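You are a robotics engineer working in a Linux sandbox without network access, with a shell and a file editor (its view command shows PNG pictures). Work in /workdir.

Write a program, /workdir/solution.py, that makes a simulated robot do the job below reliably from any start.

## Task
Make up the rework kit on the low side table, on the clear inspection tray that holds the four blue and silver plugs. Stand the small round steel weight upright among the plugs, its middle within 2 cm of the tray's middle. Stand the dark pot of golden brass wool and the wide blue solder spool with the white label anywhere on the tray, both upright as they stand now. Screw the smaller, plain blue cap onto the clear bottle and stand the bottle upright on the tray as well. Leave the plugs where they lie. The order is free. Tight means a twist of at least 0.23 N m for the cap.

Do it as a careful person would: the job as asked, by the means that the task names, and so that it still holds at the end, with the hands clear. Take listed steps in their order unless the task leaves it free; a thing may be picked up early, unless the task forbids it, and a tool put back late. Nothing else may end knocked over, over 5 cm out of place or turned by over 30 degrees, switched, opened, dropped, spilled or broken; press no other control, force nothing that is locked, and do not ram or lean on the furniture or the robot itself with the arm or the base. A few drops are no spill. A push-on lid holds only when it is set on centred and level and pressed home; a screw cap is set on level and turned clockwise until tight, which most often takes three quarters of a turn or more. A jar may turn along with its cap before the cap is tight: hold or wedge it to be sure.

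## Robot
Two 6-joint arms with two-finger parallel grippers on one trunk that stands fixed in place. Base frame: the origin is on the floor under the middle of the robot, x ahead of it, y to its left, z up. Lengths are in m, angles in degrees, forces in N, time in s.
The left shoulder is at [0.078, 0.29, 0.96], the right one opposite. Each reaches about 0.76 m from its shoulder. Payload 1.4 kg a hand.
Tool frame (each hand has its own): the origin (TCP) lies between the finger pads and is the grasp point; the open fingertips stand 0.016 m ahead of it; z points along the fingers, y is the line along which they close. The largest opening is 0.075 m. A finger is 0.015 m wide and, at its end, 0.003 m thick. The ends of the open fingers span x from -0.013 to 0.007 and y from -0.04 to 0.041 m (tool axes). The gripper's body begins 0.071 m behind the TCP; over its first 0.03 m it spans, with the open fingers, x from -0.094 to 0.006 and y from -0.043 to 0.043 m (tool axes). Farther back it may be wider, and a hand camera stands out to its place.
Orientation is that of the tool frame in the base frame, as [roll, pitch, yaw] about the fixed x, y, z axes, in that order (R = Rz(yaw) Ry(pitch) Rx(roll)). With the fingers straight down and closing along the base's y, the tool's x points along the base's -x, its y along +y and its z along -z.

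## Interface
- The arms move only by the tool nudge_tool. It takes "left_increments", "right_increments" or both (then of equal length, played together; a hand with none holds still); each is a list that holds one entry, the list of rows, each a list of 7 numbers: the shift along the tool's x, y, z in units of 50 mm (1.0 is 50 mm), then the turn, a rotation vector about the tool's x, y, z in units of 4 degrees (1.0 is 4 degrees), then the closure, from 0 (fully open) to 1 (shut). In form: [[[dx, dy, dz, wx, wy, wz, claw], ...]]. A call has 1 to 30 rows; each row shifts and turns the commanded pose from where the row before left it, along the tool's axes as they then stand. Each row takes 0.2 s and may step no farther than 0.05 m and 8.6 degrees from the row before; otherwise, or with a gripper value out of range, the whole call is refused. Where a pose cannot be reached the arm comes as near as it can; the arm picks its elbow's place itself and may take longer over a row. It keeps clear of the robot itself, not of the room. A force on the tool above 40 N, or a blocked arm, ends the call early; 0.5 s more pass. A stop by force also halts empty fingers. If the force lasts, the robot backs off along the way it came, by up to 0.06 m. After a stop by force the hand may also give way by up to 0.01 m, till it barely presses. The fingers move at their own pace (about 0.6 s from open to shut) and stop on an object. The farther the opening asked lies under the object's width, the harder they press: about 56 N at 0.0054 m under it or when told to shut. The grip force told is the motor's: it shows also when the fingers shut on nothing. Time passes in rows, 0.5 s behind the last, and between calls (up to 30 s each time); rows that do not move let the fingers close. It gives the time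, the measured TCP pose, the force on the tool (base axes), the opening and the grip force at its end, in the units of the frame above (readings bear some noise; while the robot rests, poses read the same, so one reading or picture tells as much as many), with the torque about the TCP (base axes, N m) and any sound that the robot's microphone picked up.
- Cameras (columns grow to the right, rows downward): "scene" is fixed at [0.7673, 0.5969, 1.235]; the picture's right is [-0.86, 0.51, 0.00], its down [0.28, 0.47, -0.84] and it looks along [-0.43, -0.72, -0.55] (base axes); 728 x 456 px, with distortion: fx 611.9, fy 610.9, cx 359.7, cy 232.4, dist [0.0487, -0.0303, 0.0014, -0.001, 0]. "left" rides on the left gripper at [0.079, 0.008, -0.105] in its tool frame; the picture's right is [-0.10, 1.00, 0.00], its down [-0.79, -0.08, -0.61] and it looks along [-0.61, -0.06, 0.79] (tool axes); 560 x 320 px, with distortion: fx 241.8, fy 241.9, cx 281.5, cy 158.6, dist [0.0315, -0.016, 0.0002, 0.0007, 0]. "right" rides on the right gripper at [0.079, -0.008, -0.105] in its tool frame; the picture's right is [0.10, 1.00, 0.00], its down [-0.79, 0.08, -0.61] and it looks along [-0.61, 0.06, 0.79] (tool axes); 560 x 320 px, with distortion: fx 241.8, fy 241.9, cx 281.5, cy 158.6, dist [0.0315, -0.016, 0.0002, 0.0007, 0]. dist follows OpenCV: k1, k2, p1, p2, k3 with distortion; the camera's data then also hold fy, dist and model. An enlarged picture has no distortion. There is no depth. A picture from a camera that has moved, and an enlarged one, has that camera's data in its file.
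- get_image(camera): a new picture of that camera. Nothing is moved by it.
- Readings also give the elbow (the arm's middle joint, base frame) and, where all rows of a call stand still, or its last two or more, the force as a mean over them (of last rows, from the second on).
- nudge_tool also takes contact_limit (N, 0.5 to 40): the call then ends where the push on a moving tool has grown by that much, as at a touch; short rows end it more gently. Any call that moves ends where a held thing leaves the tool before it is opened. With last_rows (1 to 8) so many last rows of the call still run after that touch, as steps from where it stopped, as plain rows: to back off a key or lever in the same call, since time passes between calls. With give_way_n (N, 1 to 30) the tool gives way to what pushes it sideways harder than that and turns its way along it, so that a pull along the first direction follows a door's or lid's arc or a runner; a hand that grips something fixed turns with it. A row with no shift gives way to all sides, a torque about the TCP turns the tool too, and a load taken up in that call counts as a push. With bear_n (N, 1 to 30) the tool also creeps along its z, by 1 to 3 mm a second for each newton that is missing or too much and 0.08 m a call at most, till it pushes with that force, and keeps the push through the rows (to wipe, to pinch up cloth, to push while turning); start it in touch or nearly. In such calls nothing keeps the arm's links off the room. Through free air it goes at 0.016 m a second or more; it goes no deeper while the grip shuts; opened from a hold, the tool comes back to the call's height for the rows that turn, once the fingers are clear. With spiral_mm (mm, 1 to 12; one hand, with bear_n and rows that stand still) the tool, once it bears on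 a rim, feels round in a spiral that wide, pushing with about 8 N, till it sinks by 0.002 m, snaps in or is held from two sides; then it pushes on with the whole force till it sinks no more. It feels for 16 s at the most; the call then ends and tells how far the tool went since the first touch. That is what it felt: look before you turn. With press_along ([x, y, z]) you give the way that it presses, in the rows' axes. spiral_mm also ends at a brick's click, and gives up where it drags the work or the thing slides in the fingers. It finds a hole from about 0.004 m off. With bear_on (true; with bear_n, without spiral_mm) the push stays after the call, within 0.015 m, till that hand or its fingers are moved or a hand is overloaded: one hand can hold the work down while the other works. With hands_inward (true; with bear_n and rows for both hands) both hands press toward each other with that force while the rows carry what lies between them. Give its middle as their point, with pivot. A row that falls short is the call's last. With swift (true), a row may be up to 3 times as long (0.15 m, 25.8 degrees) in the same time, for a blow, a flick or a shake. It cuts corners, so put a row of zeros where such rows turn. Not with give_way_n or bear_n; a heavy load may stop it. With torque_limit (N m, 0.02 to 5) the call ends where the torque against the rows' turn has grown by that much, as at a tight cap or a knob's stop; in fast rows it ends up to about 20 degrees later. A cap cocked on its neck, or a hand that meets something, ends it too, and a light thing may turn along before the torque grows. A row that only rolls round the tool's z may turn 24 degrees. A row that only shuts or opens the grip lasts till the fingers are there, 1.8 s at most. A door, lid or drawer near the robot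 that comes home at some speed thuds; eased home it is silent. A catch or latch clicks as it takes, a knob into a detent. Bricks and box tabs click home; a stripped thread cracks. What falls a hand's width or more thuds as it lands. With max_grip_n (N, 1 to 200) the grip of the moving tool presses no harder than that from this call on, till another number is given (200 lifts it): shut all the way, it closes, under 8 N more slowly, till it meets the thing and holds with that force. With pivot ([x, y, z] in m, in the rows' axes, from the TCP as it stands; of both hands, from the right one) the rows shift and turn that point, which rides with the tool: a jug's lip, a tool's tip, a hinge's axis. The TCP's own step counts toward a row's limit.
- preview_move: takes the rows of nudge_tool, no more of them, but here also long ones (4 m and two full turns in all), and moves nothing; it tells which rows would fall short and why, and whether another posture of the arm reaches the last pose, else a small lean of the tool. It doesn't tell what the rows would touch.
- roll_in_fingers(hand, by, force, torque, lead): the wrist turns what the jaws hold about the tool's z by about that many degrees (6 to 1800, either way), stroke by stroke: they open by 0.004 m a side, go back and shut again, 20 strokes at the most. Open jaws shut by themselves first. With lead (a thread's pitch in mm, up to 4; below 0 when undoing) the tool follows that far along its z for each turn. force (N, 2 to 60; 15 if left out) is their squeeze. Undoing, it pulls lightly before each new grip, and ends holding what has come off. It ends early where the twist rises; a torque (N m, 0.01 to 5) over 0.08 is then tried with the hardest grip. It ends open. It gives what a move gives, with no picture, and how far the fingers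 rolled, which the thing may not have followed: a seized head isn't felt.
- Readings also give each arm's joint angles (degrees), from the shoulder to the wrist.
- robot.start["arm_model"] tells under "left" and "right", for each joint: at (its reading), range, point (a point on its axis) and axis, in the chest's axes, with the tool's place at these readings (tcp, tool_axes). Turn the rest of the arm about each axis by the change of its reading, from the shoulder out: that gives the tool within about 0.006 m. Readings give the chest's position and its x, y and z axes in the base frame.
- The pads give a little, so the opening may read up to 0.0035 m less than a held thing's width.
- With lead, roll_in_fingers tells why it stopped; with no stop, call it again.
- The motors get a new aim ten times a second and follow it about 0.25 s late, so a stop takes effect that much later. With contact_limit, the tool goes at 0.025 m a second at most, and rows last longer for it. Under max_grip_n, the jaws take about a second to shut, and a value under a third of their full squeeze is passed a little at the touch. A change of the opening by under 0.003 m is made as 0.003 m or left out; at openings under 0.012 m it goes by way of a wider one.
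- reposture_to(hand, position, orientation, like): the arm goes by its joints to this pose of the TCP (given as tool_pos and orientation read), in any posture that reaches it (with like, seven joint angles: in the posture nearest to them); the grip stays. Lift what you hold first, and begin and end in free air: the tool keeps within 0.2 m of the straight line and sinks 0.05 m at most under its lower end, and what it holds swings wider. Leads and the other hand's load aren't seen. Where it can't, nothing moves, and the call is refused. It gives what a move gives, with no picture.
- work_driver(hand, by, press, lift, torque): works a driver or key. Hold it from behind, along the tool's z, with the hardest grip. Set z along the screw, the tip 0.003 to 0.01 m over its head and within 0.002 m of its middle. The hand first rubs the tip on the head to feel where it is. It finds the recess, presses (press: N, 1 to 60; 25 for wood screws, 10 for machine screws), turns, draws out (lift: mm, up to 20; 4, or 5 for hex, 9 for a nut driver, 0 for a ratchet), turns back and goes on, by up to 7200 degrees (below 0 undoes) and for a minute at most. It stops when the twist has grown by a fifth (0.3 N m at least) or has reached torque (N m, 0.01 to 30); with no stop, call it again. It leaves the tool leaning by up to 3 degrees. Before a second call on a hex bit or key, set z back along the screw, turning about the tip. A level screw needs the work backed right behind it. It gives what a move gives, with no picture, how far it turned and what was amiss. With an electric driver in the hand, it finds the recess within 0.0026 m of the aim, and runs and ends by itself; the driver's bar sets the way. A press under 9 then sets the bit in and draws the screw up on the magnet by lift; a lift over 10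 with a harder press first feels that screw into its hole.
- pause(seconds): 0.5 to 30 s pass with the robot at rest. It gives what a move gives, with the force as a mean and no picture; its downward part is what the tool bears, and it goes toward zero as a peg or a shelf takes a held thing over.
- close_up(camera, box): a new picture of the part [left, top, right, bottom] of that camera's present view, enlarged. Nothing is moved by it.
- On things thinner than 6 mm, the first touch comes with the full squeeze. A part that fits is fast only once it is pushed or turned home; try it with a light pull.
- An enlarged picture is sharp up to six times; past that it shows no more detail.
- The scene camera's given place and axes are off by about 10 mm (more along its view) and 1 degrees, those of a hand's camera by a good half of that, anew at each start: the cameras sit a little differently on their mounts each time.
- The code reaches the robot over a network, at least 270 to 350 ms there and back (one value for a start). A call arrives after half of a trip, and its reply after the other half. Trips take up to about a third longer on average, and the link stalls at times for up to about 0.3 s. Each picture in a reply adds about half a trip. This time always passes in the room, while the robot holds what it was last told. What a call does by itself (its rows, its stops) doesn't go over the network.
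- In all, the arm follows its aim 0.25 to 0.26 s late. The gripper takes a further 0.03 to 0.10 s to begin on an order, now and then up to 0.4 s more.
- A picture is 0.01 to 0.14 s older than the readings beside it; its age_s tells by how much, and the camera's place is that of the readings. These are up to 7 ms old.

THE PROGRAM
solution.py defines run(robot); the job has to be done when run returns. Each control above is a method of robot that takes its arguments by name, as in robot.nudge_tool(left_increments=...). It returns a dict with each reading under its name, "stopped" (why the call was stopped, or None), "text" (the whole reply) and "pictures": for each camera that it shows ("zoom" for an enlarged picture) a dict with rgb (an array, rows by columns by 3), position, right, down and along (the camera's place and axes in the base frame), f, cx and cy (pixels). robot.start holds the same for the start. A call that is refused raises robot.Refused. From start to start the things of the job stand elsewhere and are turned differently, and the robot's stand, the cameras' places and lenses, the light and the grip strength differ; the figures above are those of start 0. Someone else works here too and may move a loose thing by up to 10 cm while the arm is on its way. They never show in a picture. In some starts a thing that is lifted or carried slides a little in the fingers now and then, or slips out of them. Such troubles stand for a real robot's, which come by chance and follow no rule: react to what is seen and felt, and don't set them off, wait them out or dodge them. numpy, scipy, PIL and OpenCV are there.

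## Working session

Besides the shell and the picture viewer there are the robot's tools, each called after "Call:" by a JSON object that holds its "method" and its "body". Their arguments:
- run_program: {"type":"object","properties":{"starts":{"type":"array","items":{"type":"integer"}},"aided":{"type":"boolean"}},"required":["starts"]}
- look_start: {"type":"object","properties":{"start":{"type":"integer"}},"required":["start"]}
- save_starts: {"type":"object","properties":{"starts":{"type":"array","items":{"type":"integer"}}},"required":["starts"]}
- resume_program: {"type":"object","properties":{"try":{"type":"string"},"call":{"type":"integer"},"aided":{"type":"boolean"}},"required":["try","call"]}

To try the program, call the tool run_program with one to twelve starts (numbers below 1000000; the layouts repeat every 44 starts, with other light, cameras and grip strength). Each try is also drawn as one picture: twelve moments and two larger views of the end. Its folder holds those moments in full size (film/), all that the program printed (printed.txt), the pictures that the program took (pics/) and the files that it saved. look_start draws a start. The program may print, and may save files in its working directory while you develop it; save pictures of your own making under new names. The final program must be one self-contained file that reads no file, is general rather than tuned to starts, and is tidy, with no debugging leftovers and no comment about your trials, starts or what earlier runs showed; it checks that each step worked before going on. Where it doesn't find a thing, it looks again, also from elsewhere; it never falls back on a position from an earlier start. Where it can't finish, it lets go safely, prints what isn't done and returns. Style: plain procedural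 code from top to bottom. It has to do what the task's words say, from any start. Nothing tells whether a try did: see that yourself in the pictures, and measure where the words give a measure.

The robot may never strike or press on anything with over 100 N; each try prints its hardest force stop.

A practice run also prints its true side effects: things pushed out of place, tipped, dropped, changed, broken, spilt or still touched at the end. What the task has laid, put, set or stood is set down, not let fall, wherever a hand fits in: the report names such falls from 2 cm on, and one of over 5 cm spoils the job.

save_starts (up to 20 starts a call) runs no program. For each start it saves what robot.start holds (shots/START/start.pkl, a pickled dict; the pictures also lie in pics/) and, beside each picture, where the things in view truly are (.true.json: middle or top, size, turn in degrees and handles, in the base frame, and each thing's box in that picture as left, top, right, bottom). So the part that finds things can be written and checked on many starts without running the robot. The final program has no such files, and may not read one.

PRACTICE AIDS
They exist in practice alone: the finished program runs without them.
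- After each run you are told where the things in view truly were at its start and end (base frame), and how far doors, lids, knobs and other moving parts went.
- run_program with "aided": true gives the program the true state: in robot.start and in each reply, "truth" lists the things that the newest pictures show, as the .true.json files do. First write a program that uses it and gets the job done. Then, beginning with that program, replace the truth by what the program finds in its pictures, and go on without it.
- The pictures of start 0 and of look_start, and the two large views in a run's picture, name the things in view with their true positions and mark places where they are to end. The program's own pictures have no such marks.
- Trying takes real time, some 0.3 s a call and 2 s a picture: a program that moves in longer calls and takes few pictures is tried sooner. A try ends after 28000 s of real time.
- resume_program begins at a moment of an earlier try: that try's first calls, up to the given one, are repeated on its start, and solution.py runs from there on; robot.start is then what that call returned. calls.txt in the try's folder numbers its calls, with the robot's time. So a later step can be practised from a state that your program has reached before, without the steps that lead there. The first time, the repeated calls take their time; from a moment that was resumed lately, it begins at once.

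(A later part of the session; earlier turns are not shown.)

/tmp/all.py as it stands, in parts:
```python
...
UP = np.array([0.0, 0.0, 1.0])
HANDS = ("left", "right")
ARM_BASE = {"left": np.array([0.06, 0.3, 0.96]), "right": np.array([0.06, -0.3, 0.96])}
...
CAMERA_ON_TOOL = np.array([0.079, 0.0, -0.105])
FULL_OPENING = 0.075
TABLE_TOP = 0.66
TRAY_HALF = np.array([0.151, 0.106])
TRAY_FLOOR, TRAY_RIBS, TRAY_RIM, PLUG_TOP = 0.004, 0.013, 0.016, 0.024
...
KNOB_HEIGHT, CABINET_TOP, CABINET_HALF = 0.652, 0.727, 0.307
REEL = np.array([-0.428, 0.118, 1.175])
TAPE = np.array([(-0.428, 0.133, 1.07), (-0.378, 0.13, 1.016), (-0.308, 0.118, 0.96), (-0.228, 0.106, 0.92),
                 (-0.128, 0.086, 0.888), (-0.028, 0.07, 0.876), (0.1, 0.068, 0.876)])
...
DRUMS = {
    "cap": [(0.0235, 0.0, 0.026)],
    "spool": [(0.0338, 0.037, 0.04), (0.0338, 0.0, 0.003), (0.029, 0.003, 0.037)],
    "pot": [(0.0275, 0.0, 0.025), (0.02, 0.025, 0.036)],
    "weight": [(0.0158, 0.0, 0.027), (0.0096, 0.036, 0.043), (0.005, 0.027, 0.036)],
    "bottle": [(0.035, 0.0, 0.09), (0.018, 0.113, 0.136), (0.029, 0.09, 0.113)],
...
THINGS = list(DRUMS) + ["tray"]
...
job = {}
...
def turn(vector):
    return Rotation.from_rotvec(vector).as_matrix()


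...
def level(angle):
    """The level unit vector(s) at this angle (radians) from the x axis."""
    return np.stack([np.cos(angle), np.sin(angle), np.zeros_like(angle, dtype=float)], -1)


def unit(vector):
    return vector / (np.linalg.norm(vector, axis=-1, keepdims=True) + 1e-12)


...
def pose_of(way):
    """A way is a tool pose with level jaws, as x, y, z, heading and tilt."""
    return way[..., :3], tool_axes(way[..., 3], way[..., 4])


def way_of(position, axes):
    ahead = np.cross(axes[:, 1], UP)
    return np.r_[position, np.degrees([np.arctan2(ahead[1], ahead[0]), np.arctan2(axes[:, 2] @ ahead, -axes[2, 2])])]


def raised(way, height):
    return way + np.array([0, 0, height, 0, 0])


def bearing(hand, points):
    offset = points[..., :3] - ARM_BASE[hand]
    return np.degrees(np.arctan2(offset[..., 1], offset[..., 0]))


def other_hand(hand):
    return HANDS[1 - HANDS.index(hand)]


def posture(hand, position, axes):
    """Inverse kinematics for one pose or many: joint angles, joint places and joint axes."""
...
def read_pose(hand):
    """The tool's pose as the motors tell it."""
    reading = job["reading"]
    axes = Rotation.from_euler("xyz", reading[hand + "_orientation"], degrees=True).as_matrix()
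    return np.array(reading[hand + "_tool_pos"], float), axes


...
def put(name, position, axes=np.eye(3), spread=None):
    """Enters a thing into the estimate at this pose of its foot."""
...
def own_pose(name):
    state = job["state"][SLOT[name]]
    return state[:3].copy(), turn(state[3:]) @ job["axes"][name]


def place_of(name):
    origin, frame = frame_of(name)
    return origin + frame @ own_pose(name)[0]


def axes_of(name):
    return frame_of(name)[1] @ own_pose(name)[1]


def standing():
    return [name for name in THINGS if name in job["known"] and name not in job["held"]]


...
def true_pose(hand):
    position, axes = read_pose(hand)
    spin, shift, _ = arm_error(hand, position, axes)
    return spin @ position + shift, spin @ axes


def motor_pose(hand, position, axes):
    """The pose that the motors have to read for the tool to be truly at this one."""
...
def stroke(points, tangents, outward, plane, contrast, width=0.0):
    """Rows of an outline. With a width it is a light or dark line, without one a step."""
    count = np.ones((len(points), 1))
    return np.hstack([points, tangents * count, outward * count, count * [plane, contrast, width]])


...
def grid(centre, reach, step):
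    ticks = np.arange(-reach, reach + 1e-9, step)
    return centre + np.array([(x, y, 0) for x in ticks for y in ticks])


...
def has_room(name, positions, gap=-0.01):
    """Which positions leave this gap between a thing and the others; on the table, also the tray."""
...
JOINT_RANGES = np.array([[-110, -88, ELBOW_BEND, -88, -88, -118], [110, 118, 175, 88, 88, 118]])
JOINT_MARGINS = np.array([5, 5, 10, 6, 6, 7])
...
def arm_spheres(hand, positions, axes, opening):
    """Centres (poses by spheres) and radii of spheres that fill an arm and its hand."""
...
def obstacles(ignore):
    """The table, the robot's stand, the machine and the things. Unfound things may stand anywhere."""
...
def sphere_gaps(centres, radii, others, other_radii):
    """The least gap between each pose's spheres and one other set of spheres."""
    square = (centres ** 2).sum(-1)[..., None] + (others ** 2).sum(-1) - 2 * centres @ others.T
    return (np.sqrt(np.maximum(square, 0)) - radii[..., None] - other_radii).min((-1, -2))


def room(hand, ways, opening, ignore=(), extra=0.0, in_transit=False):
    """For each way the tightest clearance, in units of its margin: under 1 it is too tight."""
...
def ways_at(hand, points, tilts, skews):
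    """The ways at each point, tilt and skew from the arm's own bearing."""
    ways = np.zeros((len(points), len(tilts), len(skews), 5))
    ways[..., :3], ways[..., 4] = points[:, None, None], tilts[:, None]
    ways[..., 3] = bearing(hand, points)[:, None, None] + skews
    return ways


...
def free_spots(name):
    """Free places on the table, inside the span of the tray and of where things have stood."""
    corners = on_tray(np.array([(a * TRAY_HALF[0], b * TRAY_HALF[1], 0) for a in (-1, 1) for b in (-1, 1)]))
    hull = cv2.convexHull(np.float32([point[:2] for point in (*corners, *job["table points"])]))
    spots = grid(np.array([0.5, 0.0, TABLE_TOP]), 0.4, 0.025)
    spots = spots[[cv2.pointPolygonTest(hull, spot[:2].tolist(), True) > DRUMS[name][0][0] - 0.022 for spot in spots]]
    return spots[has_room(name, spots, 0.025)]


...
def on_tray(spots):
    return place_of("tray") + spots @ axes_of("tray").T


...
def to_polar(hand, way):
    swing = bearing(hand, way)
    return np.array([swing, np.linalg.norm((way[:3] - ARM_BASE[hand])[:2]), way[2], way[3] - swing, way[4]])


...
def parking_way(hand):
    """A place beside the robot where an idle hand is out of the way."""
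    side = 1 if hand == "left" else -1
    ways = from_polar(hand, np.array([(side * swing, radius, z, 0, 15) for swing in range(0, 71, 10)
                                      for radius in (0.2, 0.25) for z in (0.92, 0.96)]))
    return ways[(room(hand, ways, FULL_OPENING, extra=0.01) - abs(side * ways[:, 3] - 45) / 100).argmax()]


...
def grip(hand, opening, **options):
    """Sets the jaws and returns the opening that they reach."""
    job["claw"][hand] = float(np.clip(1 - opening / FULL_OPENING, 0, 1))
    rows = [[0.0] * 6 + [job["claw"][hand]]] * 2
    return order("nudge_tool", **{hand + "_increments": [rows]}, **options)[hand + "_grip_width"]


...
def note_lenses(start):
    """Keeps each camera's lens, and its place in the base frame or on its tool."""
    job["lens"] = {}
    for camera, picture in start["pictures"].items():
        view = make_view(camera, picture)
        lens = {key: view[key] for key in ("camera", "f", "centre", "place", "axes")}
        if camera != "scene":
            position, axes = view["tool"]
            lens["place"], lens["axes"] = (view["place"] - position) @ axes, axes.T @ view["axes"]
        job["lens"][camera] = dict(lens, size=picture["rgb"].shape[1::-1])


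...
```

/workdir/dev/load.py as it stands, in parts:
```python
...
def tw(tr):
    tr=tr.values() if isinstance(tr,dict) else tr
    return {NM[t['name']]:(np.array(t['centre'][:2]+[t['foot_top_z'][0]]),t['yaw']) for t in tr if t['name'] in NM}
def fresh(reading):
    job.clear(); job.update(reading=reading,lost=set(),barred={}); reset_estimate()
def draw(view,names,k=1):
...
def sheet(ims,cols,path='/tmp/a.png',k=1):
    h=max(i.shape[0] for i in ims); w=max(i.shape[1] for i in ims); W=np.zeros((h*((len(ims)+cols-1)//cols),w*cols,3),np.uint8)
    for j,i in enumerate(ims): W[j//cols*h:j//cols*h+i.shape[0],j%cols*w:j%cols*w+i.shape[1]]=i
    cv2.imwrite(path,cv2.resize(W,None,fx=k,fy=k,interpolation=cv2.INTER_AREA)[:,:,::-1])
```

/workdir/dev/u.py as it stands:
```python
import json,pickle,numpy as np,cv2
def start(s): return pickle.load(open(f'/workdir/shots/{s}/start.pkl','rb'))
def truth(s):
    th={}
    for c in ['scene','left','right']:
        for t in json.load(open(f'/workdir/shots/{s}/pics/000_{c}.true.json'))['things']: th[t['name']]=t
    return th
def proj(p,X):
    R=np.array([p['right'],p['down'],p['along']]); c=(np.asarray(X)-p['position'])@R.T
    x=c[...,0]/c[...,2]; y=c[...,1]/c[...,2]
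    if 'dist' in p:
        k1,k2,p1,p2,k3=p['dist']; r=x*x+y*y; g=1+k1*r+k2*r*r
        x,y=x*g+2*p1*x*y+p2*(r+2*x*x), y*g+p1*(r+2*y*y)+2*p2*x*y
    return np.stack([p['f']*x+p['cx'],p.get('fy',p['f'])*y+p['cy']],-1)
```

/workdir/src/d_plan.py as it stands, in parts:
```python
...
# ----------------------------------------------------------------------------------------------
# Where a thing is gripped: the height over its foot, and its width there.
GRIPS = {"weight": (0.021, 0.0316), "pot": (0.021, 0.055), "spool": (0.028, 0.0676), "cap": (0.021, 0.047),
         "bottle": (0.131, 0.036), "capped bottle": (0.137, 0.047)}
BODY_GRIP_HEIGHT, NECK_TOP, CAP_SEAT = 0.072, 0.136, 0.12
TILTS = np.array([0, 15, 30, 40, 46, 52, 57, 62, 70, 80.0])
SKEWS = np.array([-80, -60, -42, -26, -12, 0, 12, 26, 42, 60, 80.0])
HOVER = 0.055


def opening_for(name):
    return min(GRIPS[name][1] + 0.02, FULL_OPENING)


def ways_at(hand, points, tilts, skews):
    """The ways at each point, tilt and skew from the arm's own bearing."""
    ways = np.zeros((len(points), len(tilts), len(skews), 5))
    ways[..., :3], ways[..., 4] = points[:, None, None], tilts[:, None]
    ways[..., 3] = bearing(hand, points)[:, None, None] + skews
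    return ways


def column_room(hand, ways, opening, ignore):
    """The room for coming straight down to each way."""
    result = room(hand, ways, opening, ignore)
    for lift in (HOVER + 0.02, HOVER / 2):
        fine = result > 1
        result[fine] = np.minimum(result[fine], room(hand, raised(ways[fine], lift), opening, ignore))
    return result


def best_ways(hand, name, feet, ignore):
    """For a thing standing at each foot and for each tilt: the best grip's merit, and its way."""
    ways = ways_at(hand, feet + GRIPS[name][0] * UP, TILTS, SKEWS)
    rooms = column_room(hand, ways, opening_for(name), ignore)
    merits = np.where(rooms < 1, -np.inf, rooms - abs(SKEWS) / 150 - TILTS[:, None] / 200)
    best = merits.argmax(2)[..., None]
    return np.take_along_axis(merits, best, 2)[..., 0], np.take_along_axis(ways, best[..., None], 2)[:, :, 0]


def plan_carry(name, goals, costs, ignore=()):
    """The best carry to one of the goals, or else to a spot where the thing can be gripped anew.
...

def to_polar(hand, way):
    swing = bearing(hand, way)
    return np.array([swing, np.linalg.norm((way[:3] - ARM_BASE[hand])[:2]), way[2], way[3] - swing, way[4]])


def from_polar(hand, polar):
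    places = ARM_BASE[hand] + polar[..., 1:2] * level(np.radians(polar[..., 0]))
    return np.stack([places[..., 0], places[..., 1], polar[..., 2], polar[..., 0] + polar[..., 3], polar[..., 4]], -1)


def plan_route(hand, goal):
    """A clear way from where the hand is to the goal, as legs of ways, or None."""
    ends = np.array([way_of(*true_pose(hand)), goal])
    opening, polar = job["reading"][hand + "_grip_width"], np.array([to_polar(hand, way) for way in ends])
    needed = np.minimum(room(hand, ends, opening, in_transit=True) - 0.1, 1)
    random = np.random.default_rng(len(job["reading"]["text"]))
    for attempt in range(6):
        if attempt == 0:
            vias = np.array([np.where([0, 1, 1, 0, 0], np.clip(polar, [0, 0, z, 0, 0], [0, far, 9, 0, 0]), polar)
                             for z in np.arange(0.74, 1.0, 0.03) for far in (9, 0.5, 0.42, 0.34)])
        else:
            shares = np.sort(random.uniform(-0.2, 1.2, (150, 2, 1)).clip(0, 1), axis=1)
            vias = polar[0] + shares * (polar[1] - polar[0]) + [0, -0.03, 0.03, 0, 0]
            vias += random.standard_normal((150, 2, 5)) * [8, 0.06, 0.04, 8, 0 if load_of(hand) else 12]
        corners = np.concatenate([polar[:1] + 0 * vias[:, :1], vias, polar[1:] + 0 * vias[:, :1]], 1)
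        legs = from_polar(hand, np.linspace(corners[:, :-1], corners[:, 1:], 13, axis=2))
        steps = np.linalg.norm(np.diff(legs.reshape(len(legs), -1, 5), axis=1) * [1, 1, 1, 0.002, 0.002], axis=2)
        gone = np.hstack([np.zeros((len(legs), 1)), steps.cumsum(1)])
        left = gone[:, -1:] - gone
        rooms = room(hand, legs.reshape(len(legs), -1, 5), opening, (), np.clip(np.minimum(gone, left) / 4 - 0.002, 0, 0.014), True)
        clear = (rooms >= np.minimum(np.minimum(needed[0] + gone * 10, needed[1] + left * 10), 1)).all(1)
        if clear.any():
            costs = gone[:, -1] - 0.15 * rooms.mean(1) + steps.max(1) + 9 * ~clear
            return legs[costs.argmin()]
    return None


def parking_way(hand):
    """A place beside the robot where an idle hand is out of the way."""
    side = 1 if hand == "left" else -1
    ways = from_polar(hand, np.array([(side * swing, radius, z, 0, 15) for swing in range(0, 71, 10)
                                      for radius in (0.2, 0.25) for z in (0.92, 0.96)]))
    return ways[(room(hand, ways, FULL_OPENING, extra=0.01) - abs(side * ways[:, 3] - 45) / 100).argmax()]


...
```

```bash
cd /workdir/dev; export OMP_NUM_THREADS=1 OPENBLAS_NUM_THREADS=1
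cat > pl.py <<'E'
from load import *
D={d['s']:d['M'] for d in pickle.load(open('/workdir/dev/m1.pkl','rb'))}
REELS={1:(735,85),2:(735,85),14:(735,85),15:(685,130),17:(685,235),19:(635,85),20:(534,144),21:(635,80),25:(785,135),27:(785,135),29:(735,80),31:(735,80),32:(735,190),33:(635,85),37:(790,335),43:(785,135),4:(635,30),9:(635,30),23:(537,85),28:(537,85),30:(635,30)}
def setup(s):
    d=start(s); T=tw(truth(s)); fresh({k:v for k,v in d.items() if k!='pictures'})
    for n,(p,yaw) in T.items(): put(n,p,turn(UP*np.radians(yaw)) if n=='tray' else np.eye(3))
    job['table points']=[T[n][0] for n in T]
    R=turn(UP*(np.radians(T['cap'][1])+np.pi)); reel=D[s][0] if D[s] else np.r_[REELS[s],0]/1e3
    job['machine']=(reel-R@(REEL*[1,1,0]),R); return T
def why(hand,way,opening,ignore=()):
    p,R=pose_of(way[None]); a=posture(hand,p,R)[0][0]
    j=(np.minimum(a-JOINT_RANGES[0],JOINT_RANGES[1]-a)/JOINT_MARGINS); best=(j.min(),'J%d'%(j.argmin()+1))
    c,r=arm_spheres(hand,p,R,opening); c=c[0]
    for i,(middle,frame,half,margin,rnd) in enumerate(obstacles(ignore)):
        over=abs((c-middle)@frame)
        over=(np.column_stack([np.hypot(over[:,0],over[:,1]),over[:,2]])-half[1:]) if rnd else over-half
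        g=np.linalg.norm(np.maximum(over,0),axis=1)+np.minimum(over.max(1),0)-r
        if g.min()/margin<best[0]: best=(g.min()/margin,'o%d/s%d'%(i,g.argmin()-len(r)))
    return '%.1f:%s'%best
E
cat > p4.py <<'E'
from pl import *
for s in (15,16,24,32,41,38,21):
    T=setup(s); print(s,'tray',T['tray'][0],'knob',job['machine'][0])
    job['known']={'tray'}
    for h in HANDS:
        for foot in on_tray(np.array([[0,0,.013],[-.098,.0515,.004]])):
          if h=='left': print('  left dist %.3f'%np.linalg.norm((foot-ARM_BASE[h])[:2])); continue
          W=ways_at(h,(foot+.021*UP)[None],np.array([30,40,46,52,57.]),np.array([-40,-20,0,20,40.]))[0]
          print('  right dist %.3f'%np.linalg.norm((foot-ARM_BASE[h])[:2]),foot)
          for row in W[1::2]: print('     ',row[0,4],*[why(h,w,.05)+'|'+why(h,raised(w,.07),.05)+'  ' for w in row[1:4]])
E
python p4.py
```

```text
15 tray [ 0.66 -0.12  0.66] knob [ 0.57 -0.3   0.  ]
  left dist 0.730
  left dist 0.752
  right dist 0.628 [ 0.66 -0.12  0.67]
      40.0 -0.0:o14/s-2|0.2:o14/s-36   -0.7:o14/s-2|-0.1:o14/s-24   -1.6:o14/s-2|-0.5:o14/s-24  
      52.0 1.9:o6/s-36|0.1:o14/s-36   0.9:o6/s-2|0.1:o14/s-36   -1.0:o6/s-2|-0.6:o6/s-23  
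  right dist 0.555 [ 0.61 -0.21  0.66]
      40.0 -1.0:o6/s-2|-2.1:o6/s-65   -0.9:o6/s-2|-2.1:o6/s-65   -1.5:o6/s-2|-2.1:o6/s-65  
      52.0 1.1:o6/s-35|-1.0:o6/s-65   1.1:o6/s-36|-1.7:o6/s-65   -0.4:o4/s-17|-2.2:o6/s-65  
16 tray [ 0.67 -0.08  0.66] knob [ 0.47 -0.4   0.  ]
  left dist 0.714
  left dist 0.731
  right dist 0.644 [ 0.67 -0.08  0.67]
      40.0 0.3:o13/s-4|-2.0:o12/s-1   -0.3:o13/s-4|-2.3:o13/s-3   -1.1:o13/s-4|-1.8:o13/s-3  
      52.0 1.8:o13/s-1|-1.1:o12/s-1   0.9:o13/s-1|-1.6:o13/s-2   0.2:o13/s-1|-1.9:o13/s-3  
  right dist 0.567 [ 0.61 -0.18  0.66]
      40.0 -0.6:o14/s-1|-1.3:o13/s-2   -1.1:o14/s-1|-0.9:o14/s-22   -1.5:o14/s-1|-1.4:o14/s-22  
      52.0 1.2:o14/s-2|-0.9:o13/s-2   0.4:o14/s-2|-0.7:o14/s-2   -0.3:o14/s-1|-0.5:o14/s-22  
24 tray [0.62 0.03 0.66] knob [ 0.68 -0.16  0.  ]
  left dist 0.623
  left dist 0.703
  right dist 0.651 [0.62 0.03 0.67]
      40.0 -0.3:o14/s-2|0.0:J3   -0.4:o14/s-2|0.1:o14/s-36   -0.8:o14/s-2|0.0:J3  
      52.0 1.6:o14/s-2|0.6:o14/s-36   1.8:o14/s-2|0.2:o14/s-36   0.7:o6/s-2|0.1:o14/s-36  
  right dist 0.635 [ 0.65 -0.08  0.66]
      40.0 -1.6:o6/s-2|-1.7:o6/s-37   -1.1:o6/s-2|-1.6:o6/s-65   -0.7:o6/s-2|-2.1:o6/s-65  
      52.0 0.4:o6/s-2|-0.8:o6/s-37   0.9:o6/s-2|-0.7:o6/s-35   1.1:o6/s-35|-1.3:o6/s-65  
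32 tray [ 0.66 -0.17  0.66] knob [ 0.62 -0.24  0.  ]
  left dist 0.762
  left dist 0.789
  right dist 0.614 [ 0.66 -0.17  0.67]
      40.0 -1.0:o6/s-2|-1.8:o6/s-65   -1.0:o6/s-2|-1.8:o6/s-65   -1.6:o6/s-2|-1.9:o6/s-33  
      52.0 0.6:o6/s-35|-1.2:o6/s-65   -0.3:o5/s-10|-1.7:o6/s-65   -1.6:o4/s-17|-1.7:o6/s-65  
  right dist 0.549 [ 0.61 -0.27  0.66]
      40.0 -3.3:o4/s-92|-2.4:o5/s-65   -3.2:o4/s-85|-2.6:o5/s-9   -3.7:o5/s-17|-3.7:o5/s-17  
      52.0 -3.3:o4/s-92|-2.1:o5/s-65   -3.4:o4/s-15|-2.6:o5/s-9   -3.9:o5/s-3|-3.9:o5/s-3  
41 tray [ 0.66 -0.08  0.66] knob [ 0.47 -0.4   0.  ]
  left dist 0.709
  left dist 0.726
  right dist 0.637 [ 0.66 -0.08  0.67]
      40.0 0.4:o13/s-4|-2.0:o12/s-1   -0.1:o13/s-4|-2.1:o13/s-3   -1.0:o13/s-4|-1.8:o13/s-3  
      52.0 1.9:o13/s-1|-0.7:o12/s-1   0.9:o13/s-1|-1.6:o13/s-2   0.2:o13/s-1|-1.6:o13/s-3  
  right dist 0.560 [ 0.61 -0.18  0.66]
      40.0 -0.4:o14/s-1|-1.2:o13/s-2   -0.9:o14/s-1|-0.7:o14/s-23   -1.6:o14/s-1|-1.2:o14/s-22  
      52.0 1.4:o14/s-2|-0.5:o13/s-2   0.5:o14/s-2|-0.4:o14/s-2   -0.1:o14/s-2|-0.4:o14/s-2  
38 tray [ 0.66 -0.07  0.66] knob [ 0.57 -0.3   0.  ]
  left dist 0.708
  left dist 0.724
  right dist 0.641 [ 0.66 -0.07  0.67]
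      40.0 0.7:o14/s-2|0.5:o13/s-2   0.0:o14/s-2|0.6:o14/s-2   -0.8:o14/s-2|0.1:o14/s-23  
      52.0 2.6:o14/s-2|0.8:o14/s-36   1.7:o14/s-2|0.8:o14/s-36   0.2:o14/s-2|0.8:o14/s-36  
  right dist 0.563 [ 0.61 -0.17  0.66]
      40.0 0.3:o6/s-2|-2.0:o6/s-65   -0.8:o6/s-2|-1.5:o6/s-65   -1.6:o6/s-2|-1.6:o6/s-33  
      52.0 1.1:o6/s-36|-1.1:o6/s-65   1.1:o6/s-36|-1.8:o6/s-65   0.3:o6/s-2|-1.6:o6/s-36  
21 tray [ 0.67 -0.06  0.66] knob [ 0.52 -0.35  0.  ]
  left dist 0.707
  left dist 0.715
  right dist 0.655 [ 0.67 -0.06  0.67]
      40.0 0.0:J3|-1.9:o13/s-2   -0.4:o13/s-1|-1.6:o13/s-2   -0.9:o13/s-1|-1.8:o13/s-22  
      52.0 2.2:o13/s-2|-0.6:o13/s-2   1.0:o13/s-2|-1.2:o13/s-2   -0.2:o14/s-1|-1.1:o13/s-2  
  right dist 0.571 [ 0.61 -0.15  0.66]
      40.0 0.5:o14/s-2|0.2:o14/s-2   -0.2:o14/s-2|0.4:o14/s-2   -0.9:o14/s-2|-0.1:o14/s-23  
      52.0 2.3:o14/s-2|0.8:o14/s-36   1.5:o14/s-2|0.8:o14/s-36   -0.3:o6/s-2|0.0:o6/s-22  
```

```bash
cd /workdir/dev; export OMP_NUM_THREADS=1 OPENBLAS_NUM_THREADS=1
cat > p5.py <<'E'
from pl import *
from u import proj
ims=[]
for s in map(int,sys.argv[1:]):
    T=setup(s); d=start(s); P=d['pictures']['scene']; im=P['rgb'].copy(); o,R=job['machine']
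    for pts,c in ((o+TAPE@R.T,(255,0,0)),(o+np.array([(0.012,-.307,.727),(0.012,.307,.727)])@R.T,(255,255,0))):
        cv2.polylines(im,[proj(P,pts).astype(np.int32)],False,c,1)
    cv2.circle(im,proj(P,o+KNOB_HEIGHT*UP).astype(int).tolist(),5,(255,0,255),1)
    cv2.putText(im,str(s),(5,25),0,1,(255,255,0),2); ims.append(im)
sheet(ims,2,k=.9)
E
python p5.py 32 24 15 16
```

```text
(no output)
```

View /tmp/a.png

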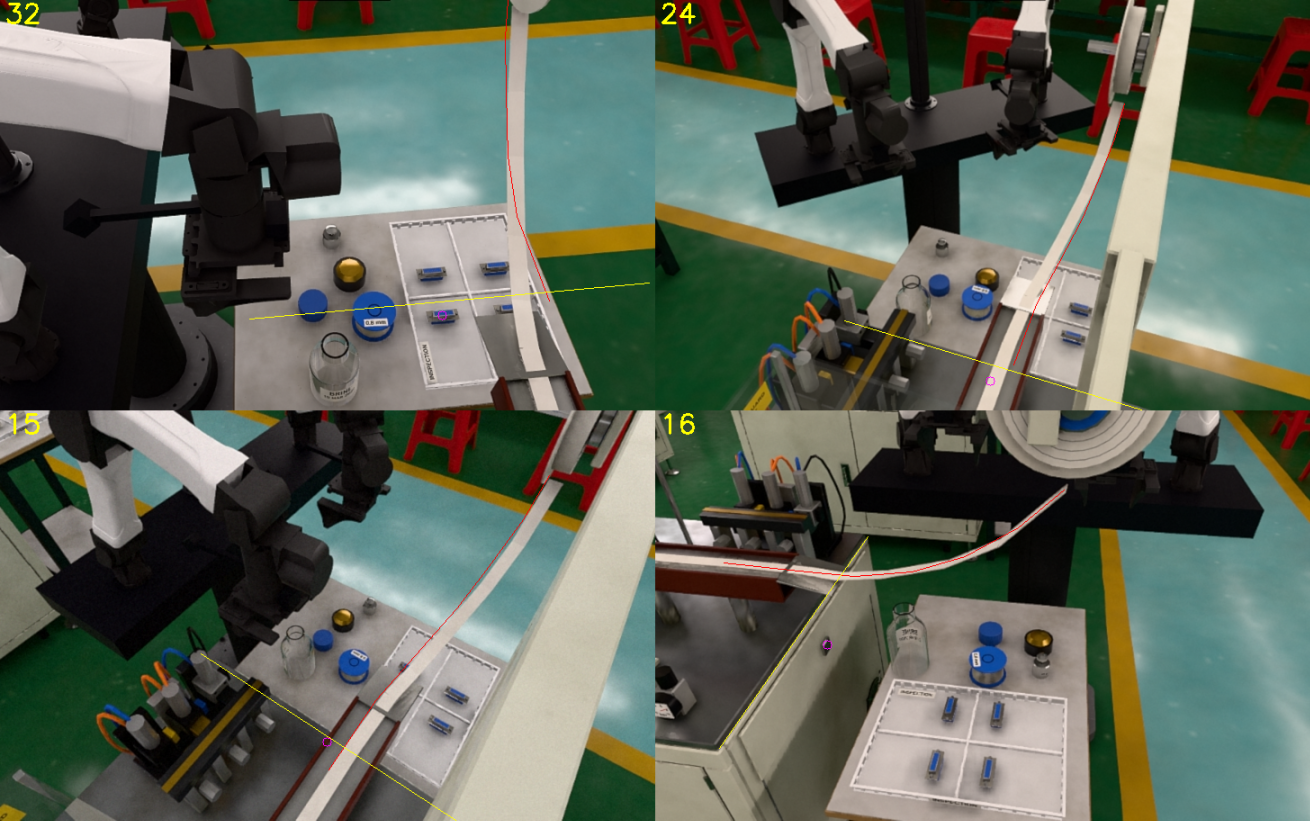

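```bash
cd /workdir/dev; export OMP_NUM_THREADS=1 OPENBLAS_NUM_THREADS=1
cat > p6.py <<'E'
from pl import *
for s,h in ((1,'right'),(11,'left'),(36,'right'),(3,'left'),(0,'right'),(16,'right')):
    T=setup(s); w=parking_way(h); print(s,h,'knob',job['machine'][0],'park',w,to_polar(h,w),why(h,w,.075),'start',way_of(*true_pose(h)),why(h,way_of(*true_pose(h)),.075), posture(h,*pose_of(w))[0])
E
python p6.py
```

```text
1 right knob [ 0.62 -0.34  0.  ] park [  0.13  -0.49   0.92 -70.    15.  ] [-70.     0.2    0.92   0.    15.  ] 4.1:J3 start [ 0.36 -0.15  0.91  0.2  -0.61] 3.9:J4 [-70.   -19.56 133.61  50.95  -0.    -0.  ]
11 left knob [0.8  0.17 0.  ] park [ 0.19  0.45  0.92 50.   15.  ] [50.    0.2   0.92  0.   15.  ] 4.1:J3 start [ 0.26  0.09  1.   -0.2  -0.21] 1.2:J4 [ 50.   -19.56 133.61  50.95  -0.    -0.  ]
36 right knob [ 0.57 -0.35  0.  ] park [  0.13  -0.49   0.92 -70.    15.  ] [-70.     0.2    0.92   0.    15.  ] 2.1:o5/s-37 start [ 0.33 -0.06  0.91  0.2  -0.64] 3.7:J4 [-70.   -19.56 133.61  50.95  -0.    -0.  ]
3 left knob [0.85 0.22 0.  ] park [ 0.21  0.43  0.92 40.   15.  ] [40.    0.2   0.92  0.   15.  ] 4.0:o9/s-1 start [ 0.29  0.17  0.98 -0.   -0.37] 1.9:J4 [ 40.   -19.56 133.61  50.95   0.     0.  ]
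0 right knob [ 0.52 -0.4   0.  ] park [ 0.26 -0.3   0.92  0.   15.  ] [ 0.    0.2   0.92  0.   15.  ] 4.1:J3 start [ 0.26 -0.08  0.99  0.1  -0.51] 1.5:J4 [  0.   -19.56 133.61  50.95  -0.    -0.  ]
16 right knob [ 0.47 -0.4   0.  ] park [ 0.26 -0.3   0.92  0.   15.  ] [ 0.    0.2   0.92  0.   15.  ] 4.1:J3 start [ 0.29 -0.16  0.98 -0.1  -0.58] 1.8:J4 [  0.   -19.56 133.61  50.95  -0.    -0.  ]
```

```bash
cd /workdir; python - <<'E'
import re
p='src/d_plan.py'; s=open(p).read()
head=s[:s.index('# Where a thing is gripped')]
route=s[s.index('def to_polar'):s.index('def parking_way')]
new=head+'''# Where a thing is gripped: the height over its foot, and its width there.
GRIPS = {"weight": (0.023, 0.0316), "pot": (0.023, 0.055), "spool": (0.032, 0.0676), "cap": (0.021, 0.047),
         "bottle": (0.131, 0.036), "capped bottle": (0.137, 0.047)}
SQUAT = ("weight", "pot", "spool")
NECK_TOP, CAP_SEAT, STROKE_OPENING = 0.136, 0.12, 0.061
TILTS = np.array([0, 15, 30, 40, 46, 51, 56, 61, 66, 72, 80.0])
SKEWS = np.array([-80, -60, -42, -26, -12, 0, 12, 26, 42, 60, 80.0])
LIFTS = np.array([0.055, 0.042, 0.03])
BAYS = [(a * 0.098, b * 0.0515) for a in (-1, 1) for b in (-1, 1)]


def opening_for(name):
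    return min(GRIPS[name][1] + 0.02, FULL_OPENING)


def ways_at(hand, points, tilts, skews):
    """The ways at each point, tilt and skew from the arm's own bearing."""
    ways = np.zeros((len(points), len(tilts), len(skews), 5))
    ways[..., :3], ways[..., 4] = points[:, None, None], tilts[:, None]
    ways[..., 3] = bearing(hand, points)[:, None, None] + skews
    return ways


def column_room(hand, ways, opening, ignore):
    """The room for coming straight down to each way. A low ceiling makes it scant, but will do."""
    result = room(hand, ways, opening, ignore)
    for lift, least in ((LIFTS[-1], -np.inf), (LIFTS[0] + 0.01, 1.05)):
        fine = result > 1
        result[fine] = np.minimum(result[fine], np.maximum(room(hand, raised(ways[fine], lift), opening, ignore), least))
    return result


def best_ways(hand, name, feet, ignore):
    """For a thing standing at each foot and for each tilt: the best grip's merit, and its way."""
    ways = ways_at(hand, feet + GRIPS[name][0] * UP, TILTS, SKEWS)
    rooms = column_room(hand, ways, opening_for(name), ignore)
    merits = np.where(rooms < 1, -np.inf, rooms - abs(SKEWS) / 150 - TILTS[:, None] / 200)
    best = merits.argmax(2)[..., None]
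    return np.take_along_axis(merits, best, 2)[..., 0], np.take_along_axis(ways, best[..., None], 2)[:, :, 0]


def set_down_merits(hand, name, feet, ignore):
    """By foot and by the tilt of the grip. A squat thing may lean a little as it is set down."""
    merits = best_ways(hand, name, feet, ignore)[0]
    if name in SQUAT:
        leaning = np.where(np.diff(TILTS) < 7, merits[:, 1:] - 0.6, -np.inf)
        merits[:, :-1] = np.maximum(merits[:, :-1], leaning)
    return merits


def plan_carry(name, goals, costs, ignore=()):
    """The best carry to one of the goals, or else to a spot where the thing can be gripped anew.

    Returns the hand, the way to take the thing, and that spot (None if there is no need for one).
    """
    ignore = (name, *ignore)
    here = {hand: best_ways(hand, name, place_of(name)[None], (name, *ignore)) for hand in HANDS}
    there = {hand: set_down_merits(hand, name, goals, ignore) - costs[:, None] for hand in HANDS}
    for hand, tilt in job["failed grips"].get(name, []):
        here[hand][0][0] -= 0.4 + 0.8 * (TILTS == tilt)

    def best_carry(ends):
        merits = np.array([np.minimum(here[hand][0], ends[hand]) + (here[hand][0] + ends[hand]) / 10 for hand in HANDS])
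        side, end, tilt = np.unravel_index(merits.argmax(), merits.shape)
        return merits.max(), HANDS[side], here[HANDS[side]][1][0, tilt], end

    merit, hand, way, _ = best_carry(there)
    spots = free_spots(name)
    if merit < 0.3 and len(spots):
        midway = {side: best_ways(side, name, spots, (name,))[0] for side in HANDS}
        onward = np.max([np.minimum(midway[side], there[side].max(0)).max(1) for side in HANDS], 0)
        detours = 1.0 + np.linalg.norm(spots - place_of(name), axis=1)
        relay = best_carry({side: np.minimum(midway[side], onward[:, None]) - detours[:, None] for side in HANDS})
        if relay[0] > merit:
            return relay[1], relay[2], spots[relay[3]]
    return (hand, way, None) if merit > -np.inf else None


def ways_to_set(hand, name, feet, leans, skews):
    """The ways that stand the held thing at each foot, leaning by so many degrees."""
    foot, axes = own_pose(name)
    ways = ways_at(hand, feet, np.degrees(np.arctan2(-axes[0, 2], -axes[2, 2])) + leans, skews)
    ways[..., :3] -= pose_of(ways)[1] @ foot
    ways[..., 2] += DRUMS[name][0][0] * abs(np.sin(np.radians(leans)))[:, None]
    return ways


def plan_set_down(hand, name, goals, costs, ignore=()):
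    """How the held thing can be set down, the best first: the goal's number, the lean and the skew."""
    leans = np.array([0, -3, 3, -6, 6, -10, 10.0] if name in SQUAT else [0, -2, 2.0])
    skews = np.arange(-80, 81, 8.0)
    rooms = column_room(hand, ways_to_set(hand, name, goals, leans, skews), opening_for(name), ignore)
    merits = np.where(rooms < 0.6, -np.inf, rooms - abs(skews) / 150 - abs(leans)[:, None] / 8 - costs[:, None, None])
    choices = []
    while merits.max() > -np.inf and len(choices) < 4:
        goal, lean, skew = np.unravel_index(merits.argmax(), merits.shape)
        choices.append((goal, leans[lean], skews[skew]))
        merits[np.ix_(np.linalg.norm(goals - goals[goal], axis=1) < 0.04, leans == leans, abs(skews - skews[skew]) < 20)] = -np.inf
    return choices


def free_spots(name):
    """Free places on the table, inside the span of the tray and of where things have stood."""
    corners = on_tray(np.array([(a * TRAY_HALF[0], b * TRAY_HALF[1], 0) for a in (-1, 1) for b in (-1, 1)]))
    hull = cv2.convexHull(np.float32([point[:2] for point in (*corners, *job["table points"])]))
    spots = grid(np.array([0.5, 0.0, TABLE_TOP]), 0.4, 0.02)
    spots = spots[[cv2.pointPolygonTest(hull, spot[:2].tolist(), True) > DRUMS[name][0][0] - 0.026 for spot in spots]]
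    return spots[has_room(name, spots, 0.02)]


def on_tray(spots):
    return place_of("tray") + spots @ axes_of("tray").T


def bay_spots(name, bay):
    """Free places for a thing in a bay, in the tray's frame, and what each costs."""
    slack = 0.041 - DRUMS[name][0][0]
    shifts = grid(np.zeros(3), slack, slack)
    spots = shifts + [*bay, TRAY_FLOOR]
    free = has_room(name, on_tray(spots), 0.005)
    return spots[free], np.linalg.norm(shifts[free], axis=1) / slack / 3


def tray_spots(name, later):
    """Places for a thing in the tray's frame. Their cost grows if things to come later need the bay."""
    if name == "weight":
        shifts = np.vstack([np.zeros(3), *(far * level(np.arange(8) * np.pi / 4) for far in (0.005, 0.01))])
        return shifts + TRAY_RIBS * UP, np.linalg.norm(shifts, axis=1) / 0.01
    worth = np.full((len(later), len(BAYS)), -2.0)
    for (k, other), (b, bay) in itertools.product(enumerate(later), enumerate(BAYS)):
        spots, costs = bay_spots(other, bay)
        for hand in HANDS if len(spots) else ():
            merits = set_down_merits(hand, other, on_tray(spots), THINGS[:-1]) - costs[:, None]
            worth[k, b] = max(worth[k, b], merits[:, TILTS < (60 if other in SQUAT else 90)].max())
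    left = np.array([max(worth[np.arange(len(later)), list(share)].sum()
                         for share in itertools.permutations(set(range(len(BAYS))) - {b}, len(later)))
                     for b in range(len(BAYS))])
    offers = [bay_spots(name, bay) for bay in BAYS]
    return (np.vstack([spots for spots, _ in offers]),
            np.hstack([costs + loss for (_, costs), loss in zip(offers, left.max() - left)]))


def plan_hold(foot, capper):
    """How one hand holds the bottle's body at this foot while the other turns the cap.

    Returns the merit, the holder's way and the capper's ways at the start and end of a stroke.
    """
    holder, ignore = other_hand(capper), ("bottle", "capped bottle", "cap")
    best = (-np.inf, None, None, None)
    turns = ways_at(capper, (foot + (CAP_SEAT + 0.02) * UP)[None], np.zeros(1), np.arange(110, -111, -10.0))[0, 0]
    turn_rooms = column_room(capper, turns, STROKE_OPENING, ignore)
    if (turn_rooms > 1).sum() < 4:
        return best
    holds = ways_at(holder, foot[None], np.array([68, 72, 76, 80.0]), SKEWS[2:-2])[0]
    holds[..., 2] += np.array([0.055, 0.065, 0.074, 0.083])[:, None]
    holds[..., :3] -= 0.004 * level(np.radians(holds[..., 3]))
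    hold_rooms = column_room(holder, holds, FULL_OPENING, ignore)
    centres, radii = arm_spheres(capper, *pose_of(turns), STROKE_OPENING)
    for hold, hold_room in zip(holds[hold_rooms > 1], hold_rooms[hold_rooms > 1]):
        others, other_radii = arm_spheres(holder, *pose_of(hold[None]), FULL_OPENING)
        rooms = np.minimum(np.minimum(turn_rooms, hold_room), sphere_gaps(centres, radii, others[0], other_radii) / 0.006)
        for steps in (3, 4, 6):
            windows = np.lib.stride_tricks.sliding_window_view(rooms, steps + 1).min(1)
            first = (windows - abs(np.arange(len(windows)) - len(windows) / 2) / 100).argmax()
            merit = windows[first] + steps / 6 - abs(hold[3] - bearing(holder, hold)) / 200
            if windows[first] > 1 and merit > best[0]:
                best = (merit, hold, turns[first], turns[first + steps])
    return best


def capping_spots(name):
    """Free spots where the cap can be tightened, and what each costs."""
    spots = free_spots(name)
    merits = np.array([max(plan_hold(spot, hand)[0] for hand in HANDS) for spot in spots])
    fine = merits > 0
    return spots[fine], merits.max(initial=0) - merits[fine] + 2 * np.linalg.norm(spots[fine] - place_of(name), axis=1)


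'''+route+'''def table_middle():
    points = [place_of(name) for name in standing()] or [np.array([0.5, 0.0, 0.0])]
    return np.r_[(np.min(points, 0) + np.max(points, 0))[:2] / 2, TABLE_TOP]


def parking_ways(hand):
    """Ways near the shoulder from which an idle hand overlooks the table, the best first."""
    side = 1 if hand == "left" else -1
    polar = np.array([(side * swing, radius, z, 0, 28) for swing in (-15, 0, 15, 30) for radius in (0.17, 0.21)
                      for z in (0.91, 0.95) for _ in range(3)])
    ways = from_polar(hand, polar)
    toward = table_middle() - ways[:, :3]
    aside = np.tile([0, 15, 30], len(ways) // 3)
    ways[:, 3] = np.degrees(np.arctan2(toward[:, 1], toward[:, 0])) + side * aside
    rooms = room(hand, ways, FULL_OPENING, extra=0.01)
    return ways[np.argsort(abs(side * polar[:, 0] - 15) / 60 + aside / 60 + 3 * polar[:, 1] - np.minimum(rooms, 1.6))]


def viewing_ways(hand, point):
    """Ways from which the hand's camera has this point in sight, the best first."""
    ways = ways_at(hand, np.tile(point, (4, 1)), np.arange(0, 46, 15.0), SKEWS[2:-2])
    sight = unit(np.array([0.035, 0, 0]) - CAMERA_ON_TOOL)
    distances = np.array([0.26, 0.31, 0.37, 0.44])[:, None, None]
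    ways[..., :3] -= (pose_of(ways)[1] @ (CAMERA_ON_TOOL + distances[..., None] * sight)[..., None])[..., 0]
    rooms = room(hand, ways, FULL_OPENING, extra=0.02)
    merits = rooms / 4 - 4 * distances - abs(SKEWS[2:-2]) / 200 - ways[..., 4] / 100
    return ways[rooms > 1][np.argsort(-merits[rooms > 1])]
'''
open(p,'w').write(new)
E
cd dev; sed -i "s/barred={})/barred={}); job['failed grips']={}/" load.py; cat > p1.py <<'E'
from pl import *
def setpose(h,way):
    p,R=motor_pose(h,*pose_of(way)); job['reading'][h+'_tool_pos']=p; job['reading'][h+'_orientation']=Rotation.from_matrix(R).as_euler('xyz',degrees=True)
def go(h,way,tag=''):
    r=plan_route(h,way); setpose(h,way); return '' if r is not None else ' NR(%s%s)'%(h[0],tag)
PARK={}
def park(h):
    if PARK.get(h): return ''
    PARK[h]=True
    return go(h,parking_ways(h)[0],'p')
def hover(h,way,op,ign):
    w=np.array([raised(way,l) for l in LIFTS]); r=room(h,w,op,ign,in_transit=True); return w[np.argmax(np.minimum(r,1.2))]
def carry(name,goals,costs,ignore=()):
    out=''
    for k in range(3):
        plan=plan_carry(name,goals,costs,ignore) if len(goals) else None
        if plan is None: return out+' %s:NONE'%name
        h,a,spot=plan; out+=park(other_hand(h)); PARK[h]=False; op=job['reading'][h+'_grip_width']=opening_for(name)
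        ra=room(h,a[None],op,(name,),in_transit=True)[0]; ha=hover(h,a,op,(name,))
        out+=go(h,ha,'a'); setpose(h,a); p=place_of(name); job['held'][name]=h; put(name,p); setpose(h,ha); job['reading'][h+'_grip_width']=GRIPS[name][1]
        G,C=(goals,costs) if spot is None else (spot[None],np.zeros(1))
        ch=plan_set_down(h,name,G,C,ignore)
        if not ch: del job['held'][name]; put(name,p); return out+' %s:NOSET'%name
        g,lean,skew=ch[0]; b=ways_to_set(h,name,G[g][None],np.array([lean]),np.array([skew]))[0,0,0]
        rb=column_room(h,b[None],op,(name,*ignore))[0]; hb=hover(h,b,op,(name,*ignore))
        out+=go(h,hb,'b'); del job['held'][name]; put(name,G[g]); setpose(h,hb)
        out+=' %s%s:%s%d%s(%.1f,%.1f%s)'%(name[:2] if name!='capped bottle' else 'CB','' if spot is None else '*',h[0],a[4],'%+d'%lean if lean else '',ra,rb,' c%.1f'%C[g] if C[g]>.05 else '')
        if spot is None: return out
    return out+' LOOP'
for s in (range(int(sys.argv[1]),44,2) if len(sys.argv)==2 else map(int,sys.argv[2:])):
    T=setup(s); t=time.time(); PARK.clear(); out=park('left')+park('right')
    L=['weight','pot','spool','capped bottle']
    for i,n in enumerate(L[:3]):
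        sp,c=tray_spots(n,L[i+1:]); out+=carry(n,on_tray(sp),c)
    m=max(plan_hold(place_of('bottle'),h)[0] for h in HANDS)
    if m<0:
        sp,c=capping_spots('bottle'); out+=' [%d]'%len(sp)
        if len(sp): out+=carry('bottle',sp,c)
    out+=carry('cap',(place_of('bottle')+CAP_SEAT*UP)[None],np.zeros(1),('bottle',))
    put('capped bottle',place_of('bottle')); job['known']-={'cap','bottle'}
    (m,hold,a,b),h=max(((plan_hold(place_of('capped bottle'),h),h) for h in HANDS),key=lambda x:x[0][0])
    if hold is None: out+=' NOHOLD'
    else:
        o=other_hand(h); out+=' H%s%.1f/%d/%d %d..%d'%(h[0],m,hold[4],hold[3]-bearing(o,hold),a[3]-bearing(h,a),b[3]-bearing(h,b))
        job['reading'][o+'_grip_width']=.075; job['reading'][h+'_grip_width']=STROKE_OPENING; hh=hover(o,hold,.075,('capped bottle',))
        out+=park(h)+go(o,hh,'h'); setpose(o,hold); PARK.clear(); out+=go(h,raised(a,.035),'t')+park(h); setpose(o,hh)
    sp,c=tray_spots('capped bottle',[]); out+=carry('capped bottle',on_tray(sp),c)
    print(s,out.replace('(2.5,2.5)',''),'%.0fs'%(time.time()-t),flush=True)
E
export OMP_NUM_THREADS=1 OPENBLAS_NUM_THREADS=1; timeout 300 python p1.py 0 0 3 4 5 6 7 16 19 21 36 37 38 39 41
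```

```text
0  we:l40 po:l15(2.5,2.5 c0.1) sp:l40 ca:r0 Hr2.6/76/12 -40..-100 NR(lh) NR(la) CB:l61 14s
3  we:l46 po:l0(2.5,2.5 c0.2) sp:l46 [34] bo:r40(2.5,2.5 c0.6) ca:l30(-0.6,2.5) Hr2.9/76/26 -20..-80 CB:r61 16s
4  we:r56+6(2.1,1.6 c0.5) po:l51(2.5,2.5 c0.9) sp:r56+3(2.5,2.4) ca:l30 Hr3.1/80/12 -30..-90 CB:l72 6s
5  we:l40 po:r40 sp:r40 [17] bo:r51(2.5,2.5 c0.5) ca:r30(-0.3,2.5) Hr3.2/80/0 -30..-90 CB:l72 10s
6  we:l46 po:l40(2.5,2.5 c0.1) sp:l56(2.5,2.5 c0.1) ca:r30 Hr2.6/80/0 -50..-90 CB:l80 7s
7  we:l40 po:l30(2.5,2.5 c0.2) sp:l51(2.5,2.5 c0.2) [11] bo:r66(2.3,2.5 c0.5) ca:l30(-1.8,2.5) Hr2.5/72/12 -50..-80 CB:l72+2 14s
16  weight:NONE po:l40(2.5,2.5 c2.0) sp:r56(2.5,1.0) [0] ca:r51(2.5,1.2) NOHOLD CB:l80 6s
19  we:r56(2.1,1.0) NR(rp) po:l51(2.5,2.5 c1.6) sp:r56(2.5,1.1) ca:r0 Hr3.0/80/0 -40..-100 CB:l80 11s
21  we:r56(2.1,1.0) po:l46(2.5,2.5 c1.4) sp:r51(2.5,1.1 c0.3) [34] bo:l46(2.5,2.5 c0.2) ca:r0(2.4,2.5) Hr3.1/76/0 -50..-90 NR(la) CB:l80(2.5,2.4) 23s
36  we:l40 po:l30(2.5,2.5 c0.1) sp:l40 [21] bo:l15(2.5,2.5 c0.3) ca:l30(-1.6,2.5) Hl3.2/80/0 100..40 CB:l46 8s
37  we:l56+3(2.1,1.5) po:l40(2.5,2.5 c4.1) sp:l56+6(1.6,2.4 c3.4) [30] bo:l51(1.3,2.5 c0.5) ca:l30 Hl3.2/80/0 100..40 NR(rh) capped bottle:NONE 18s
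38  we:r56(2.1,1.5) po:l40(2.5,2.5 c2.2) sp:r56(2.5,0.9) ca:l51 Hr1.7/76/0 -70..-110 CB:l80(2.5,1.1) 10s
39  we:r56(2.1,1.1) po:l46(2.5,2.5 c1.5) sp:r56(1.6,1.1) [13] bo:l46(2.4,2.5 c0.3) ca:l30(2.3,2.5) Hr2.3/80/0 -80..-110 CB:l80 9s
41  we:l56(2.1,1.1 c1.0) po:l40(2.5,2.5 c1.7) sp:r56(2.5,1.1) [5] bo:r30(2.5,2.5 c0.4) ca:r30(-0.4,2.5) Hr1.8/76/0 -70..-110 NR(la) CB:l80 14s
```

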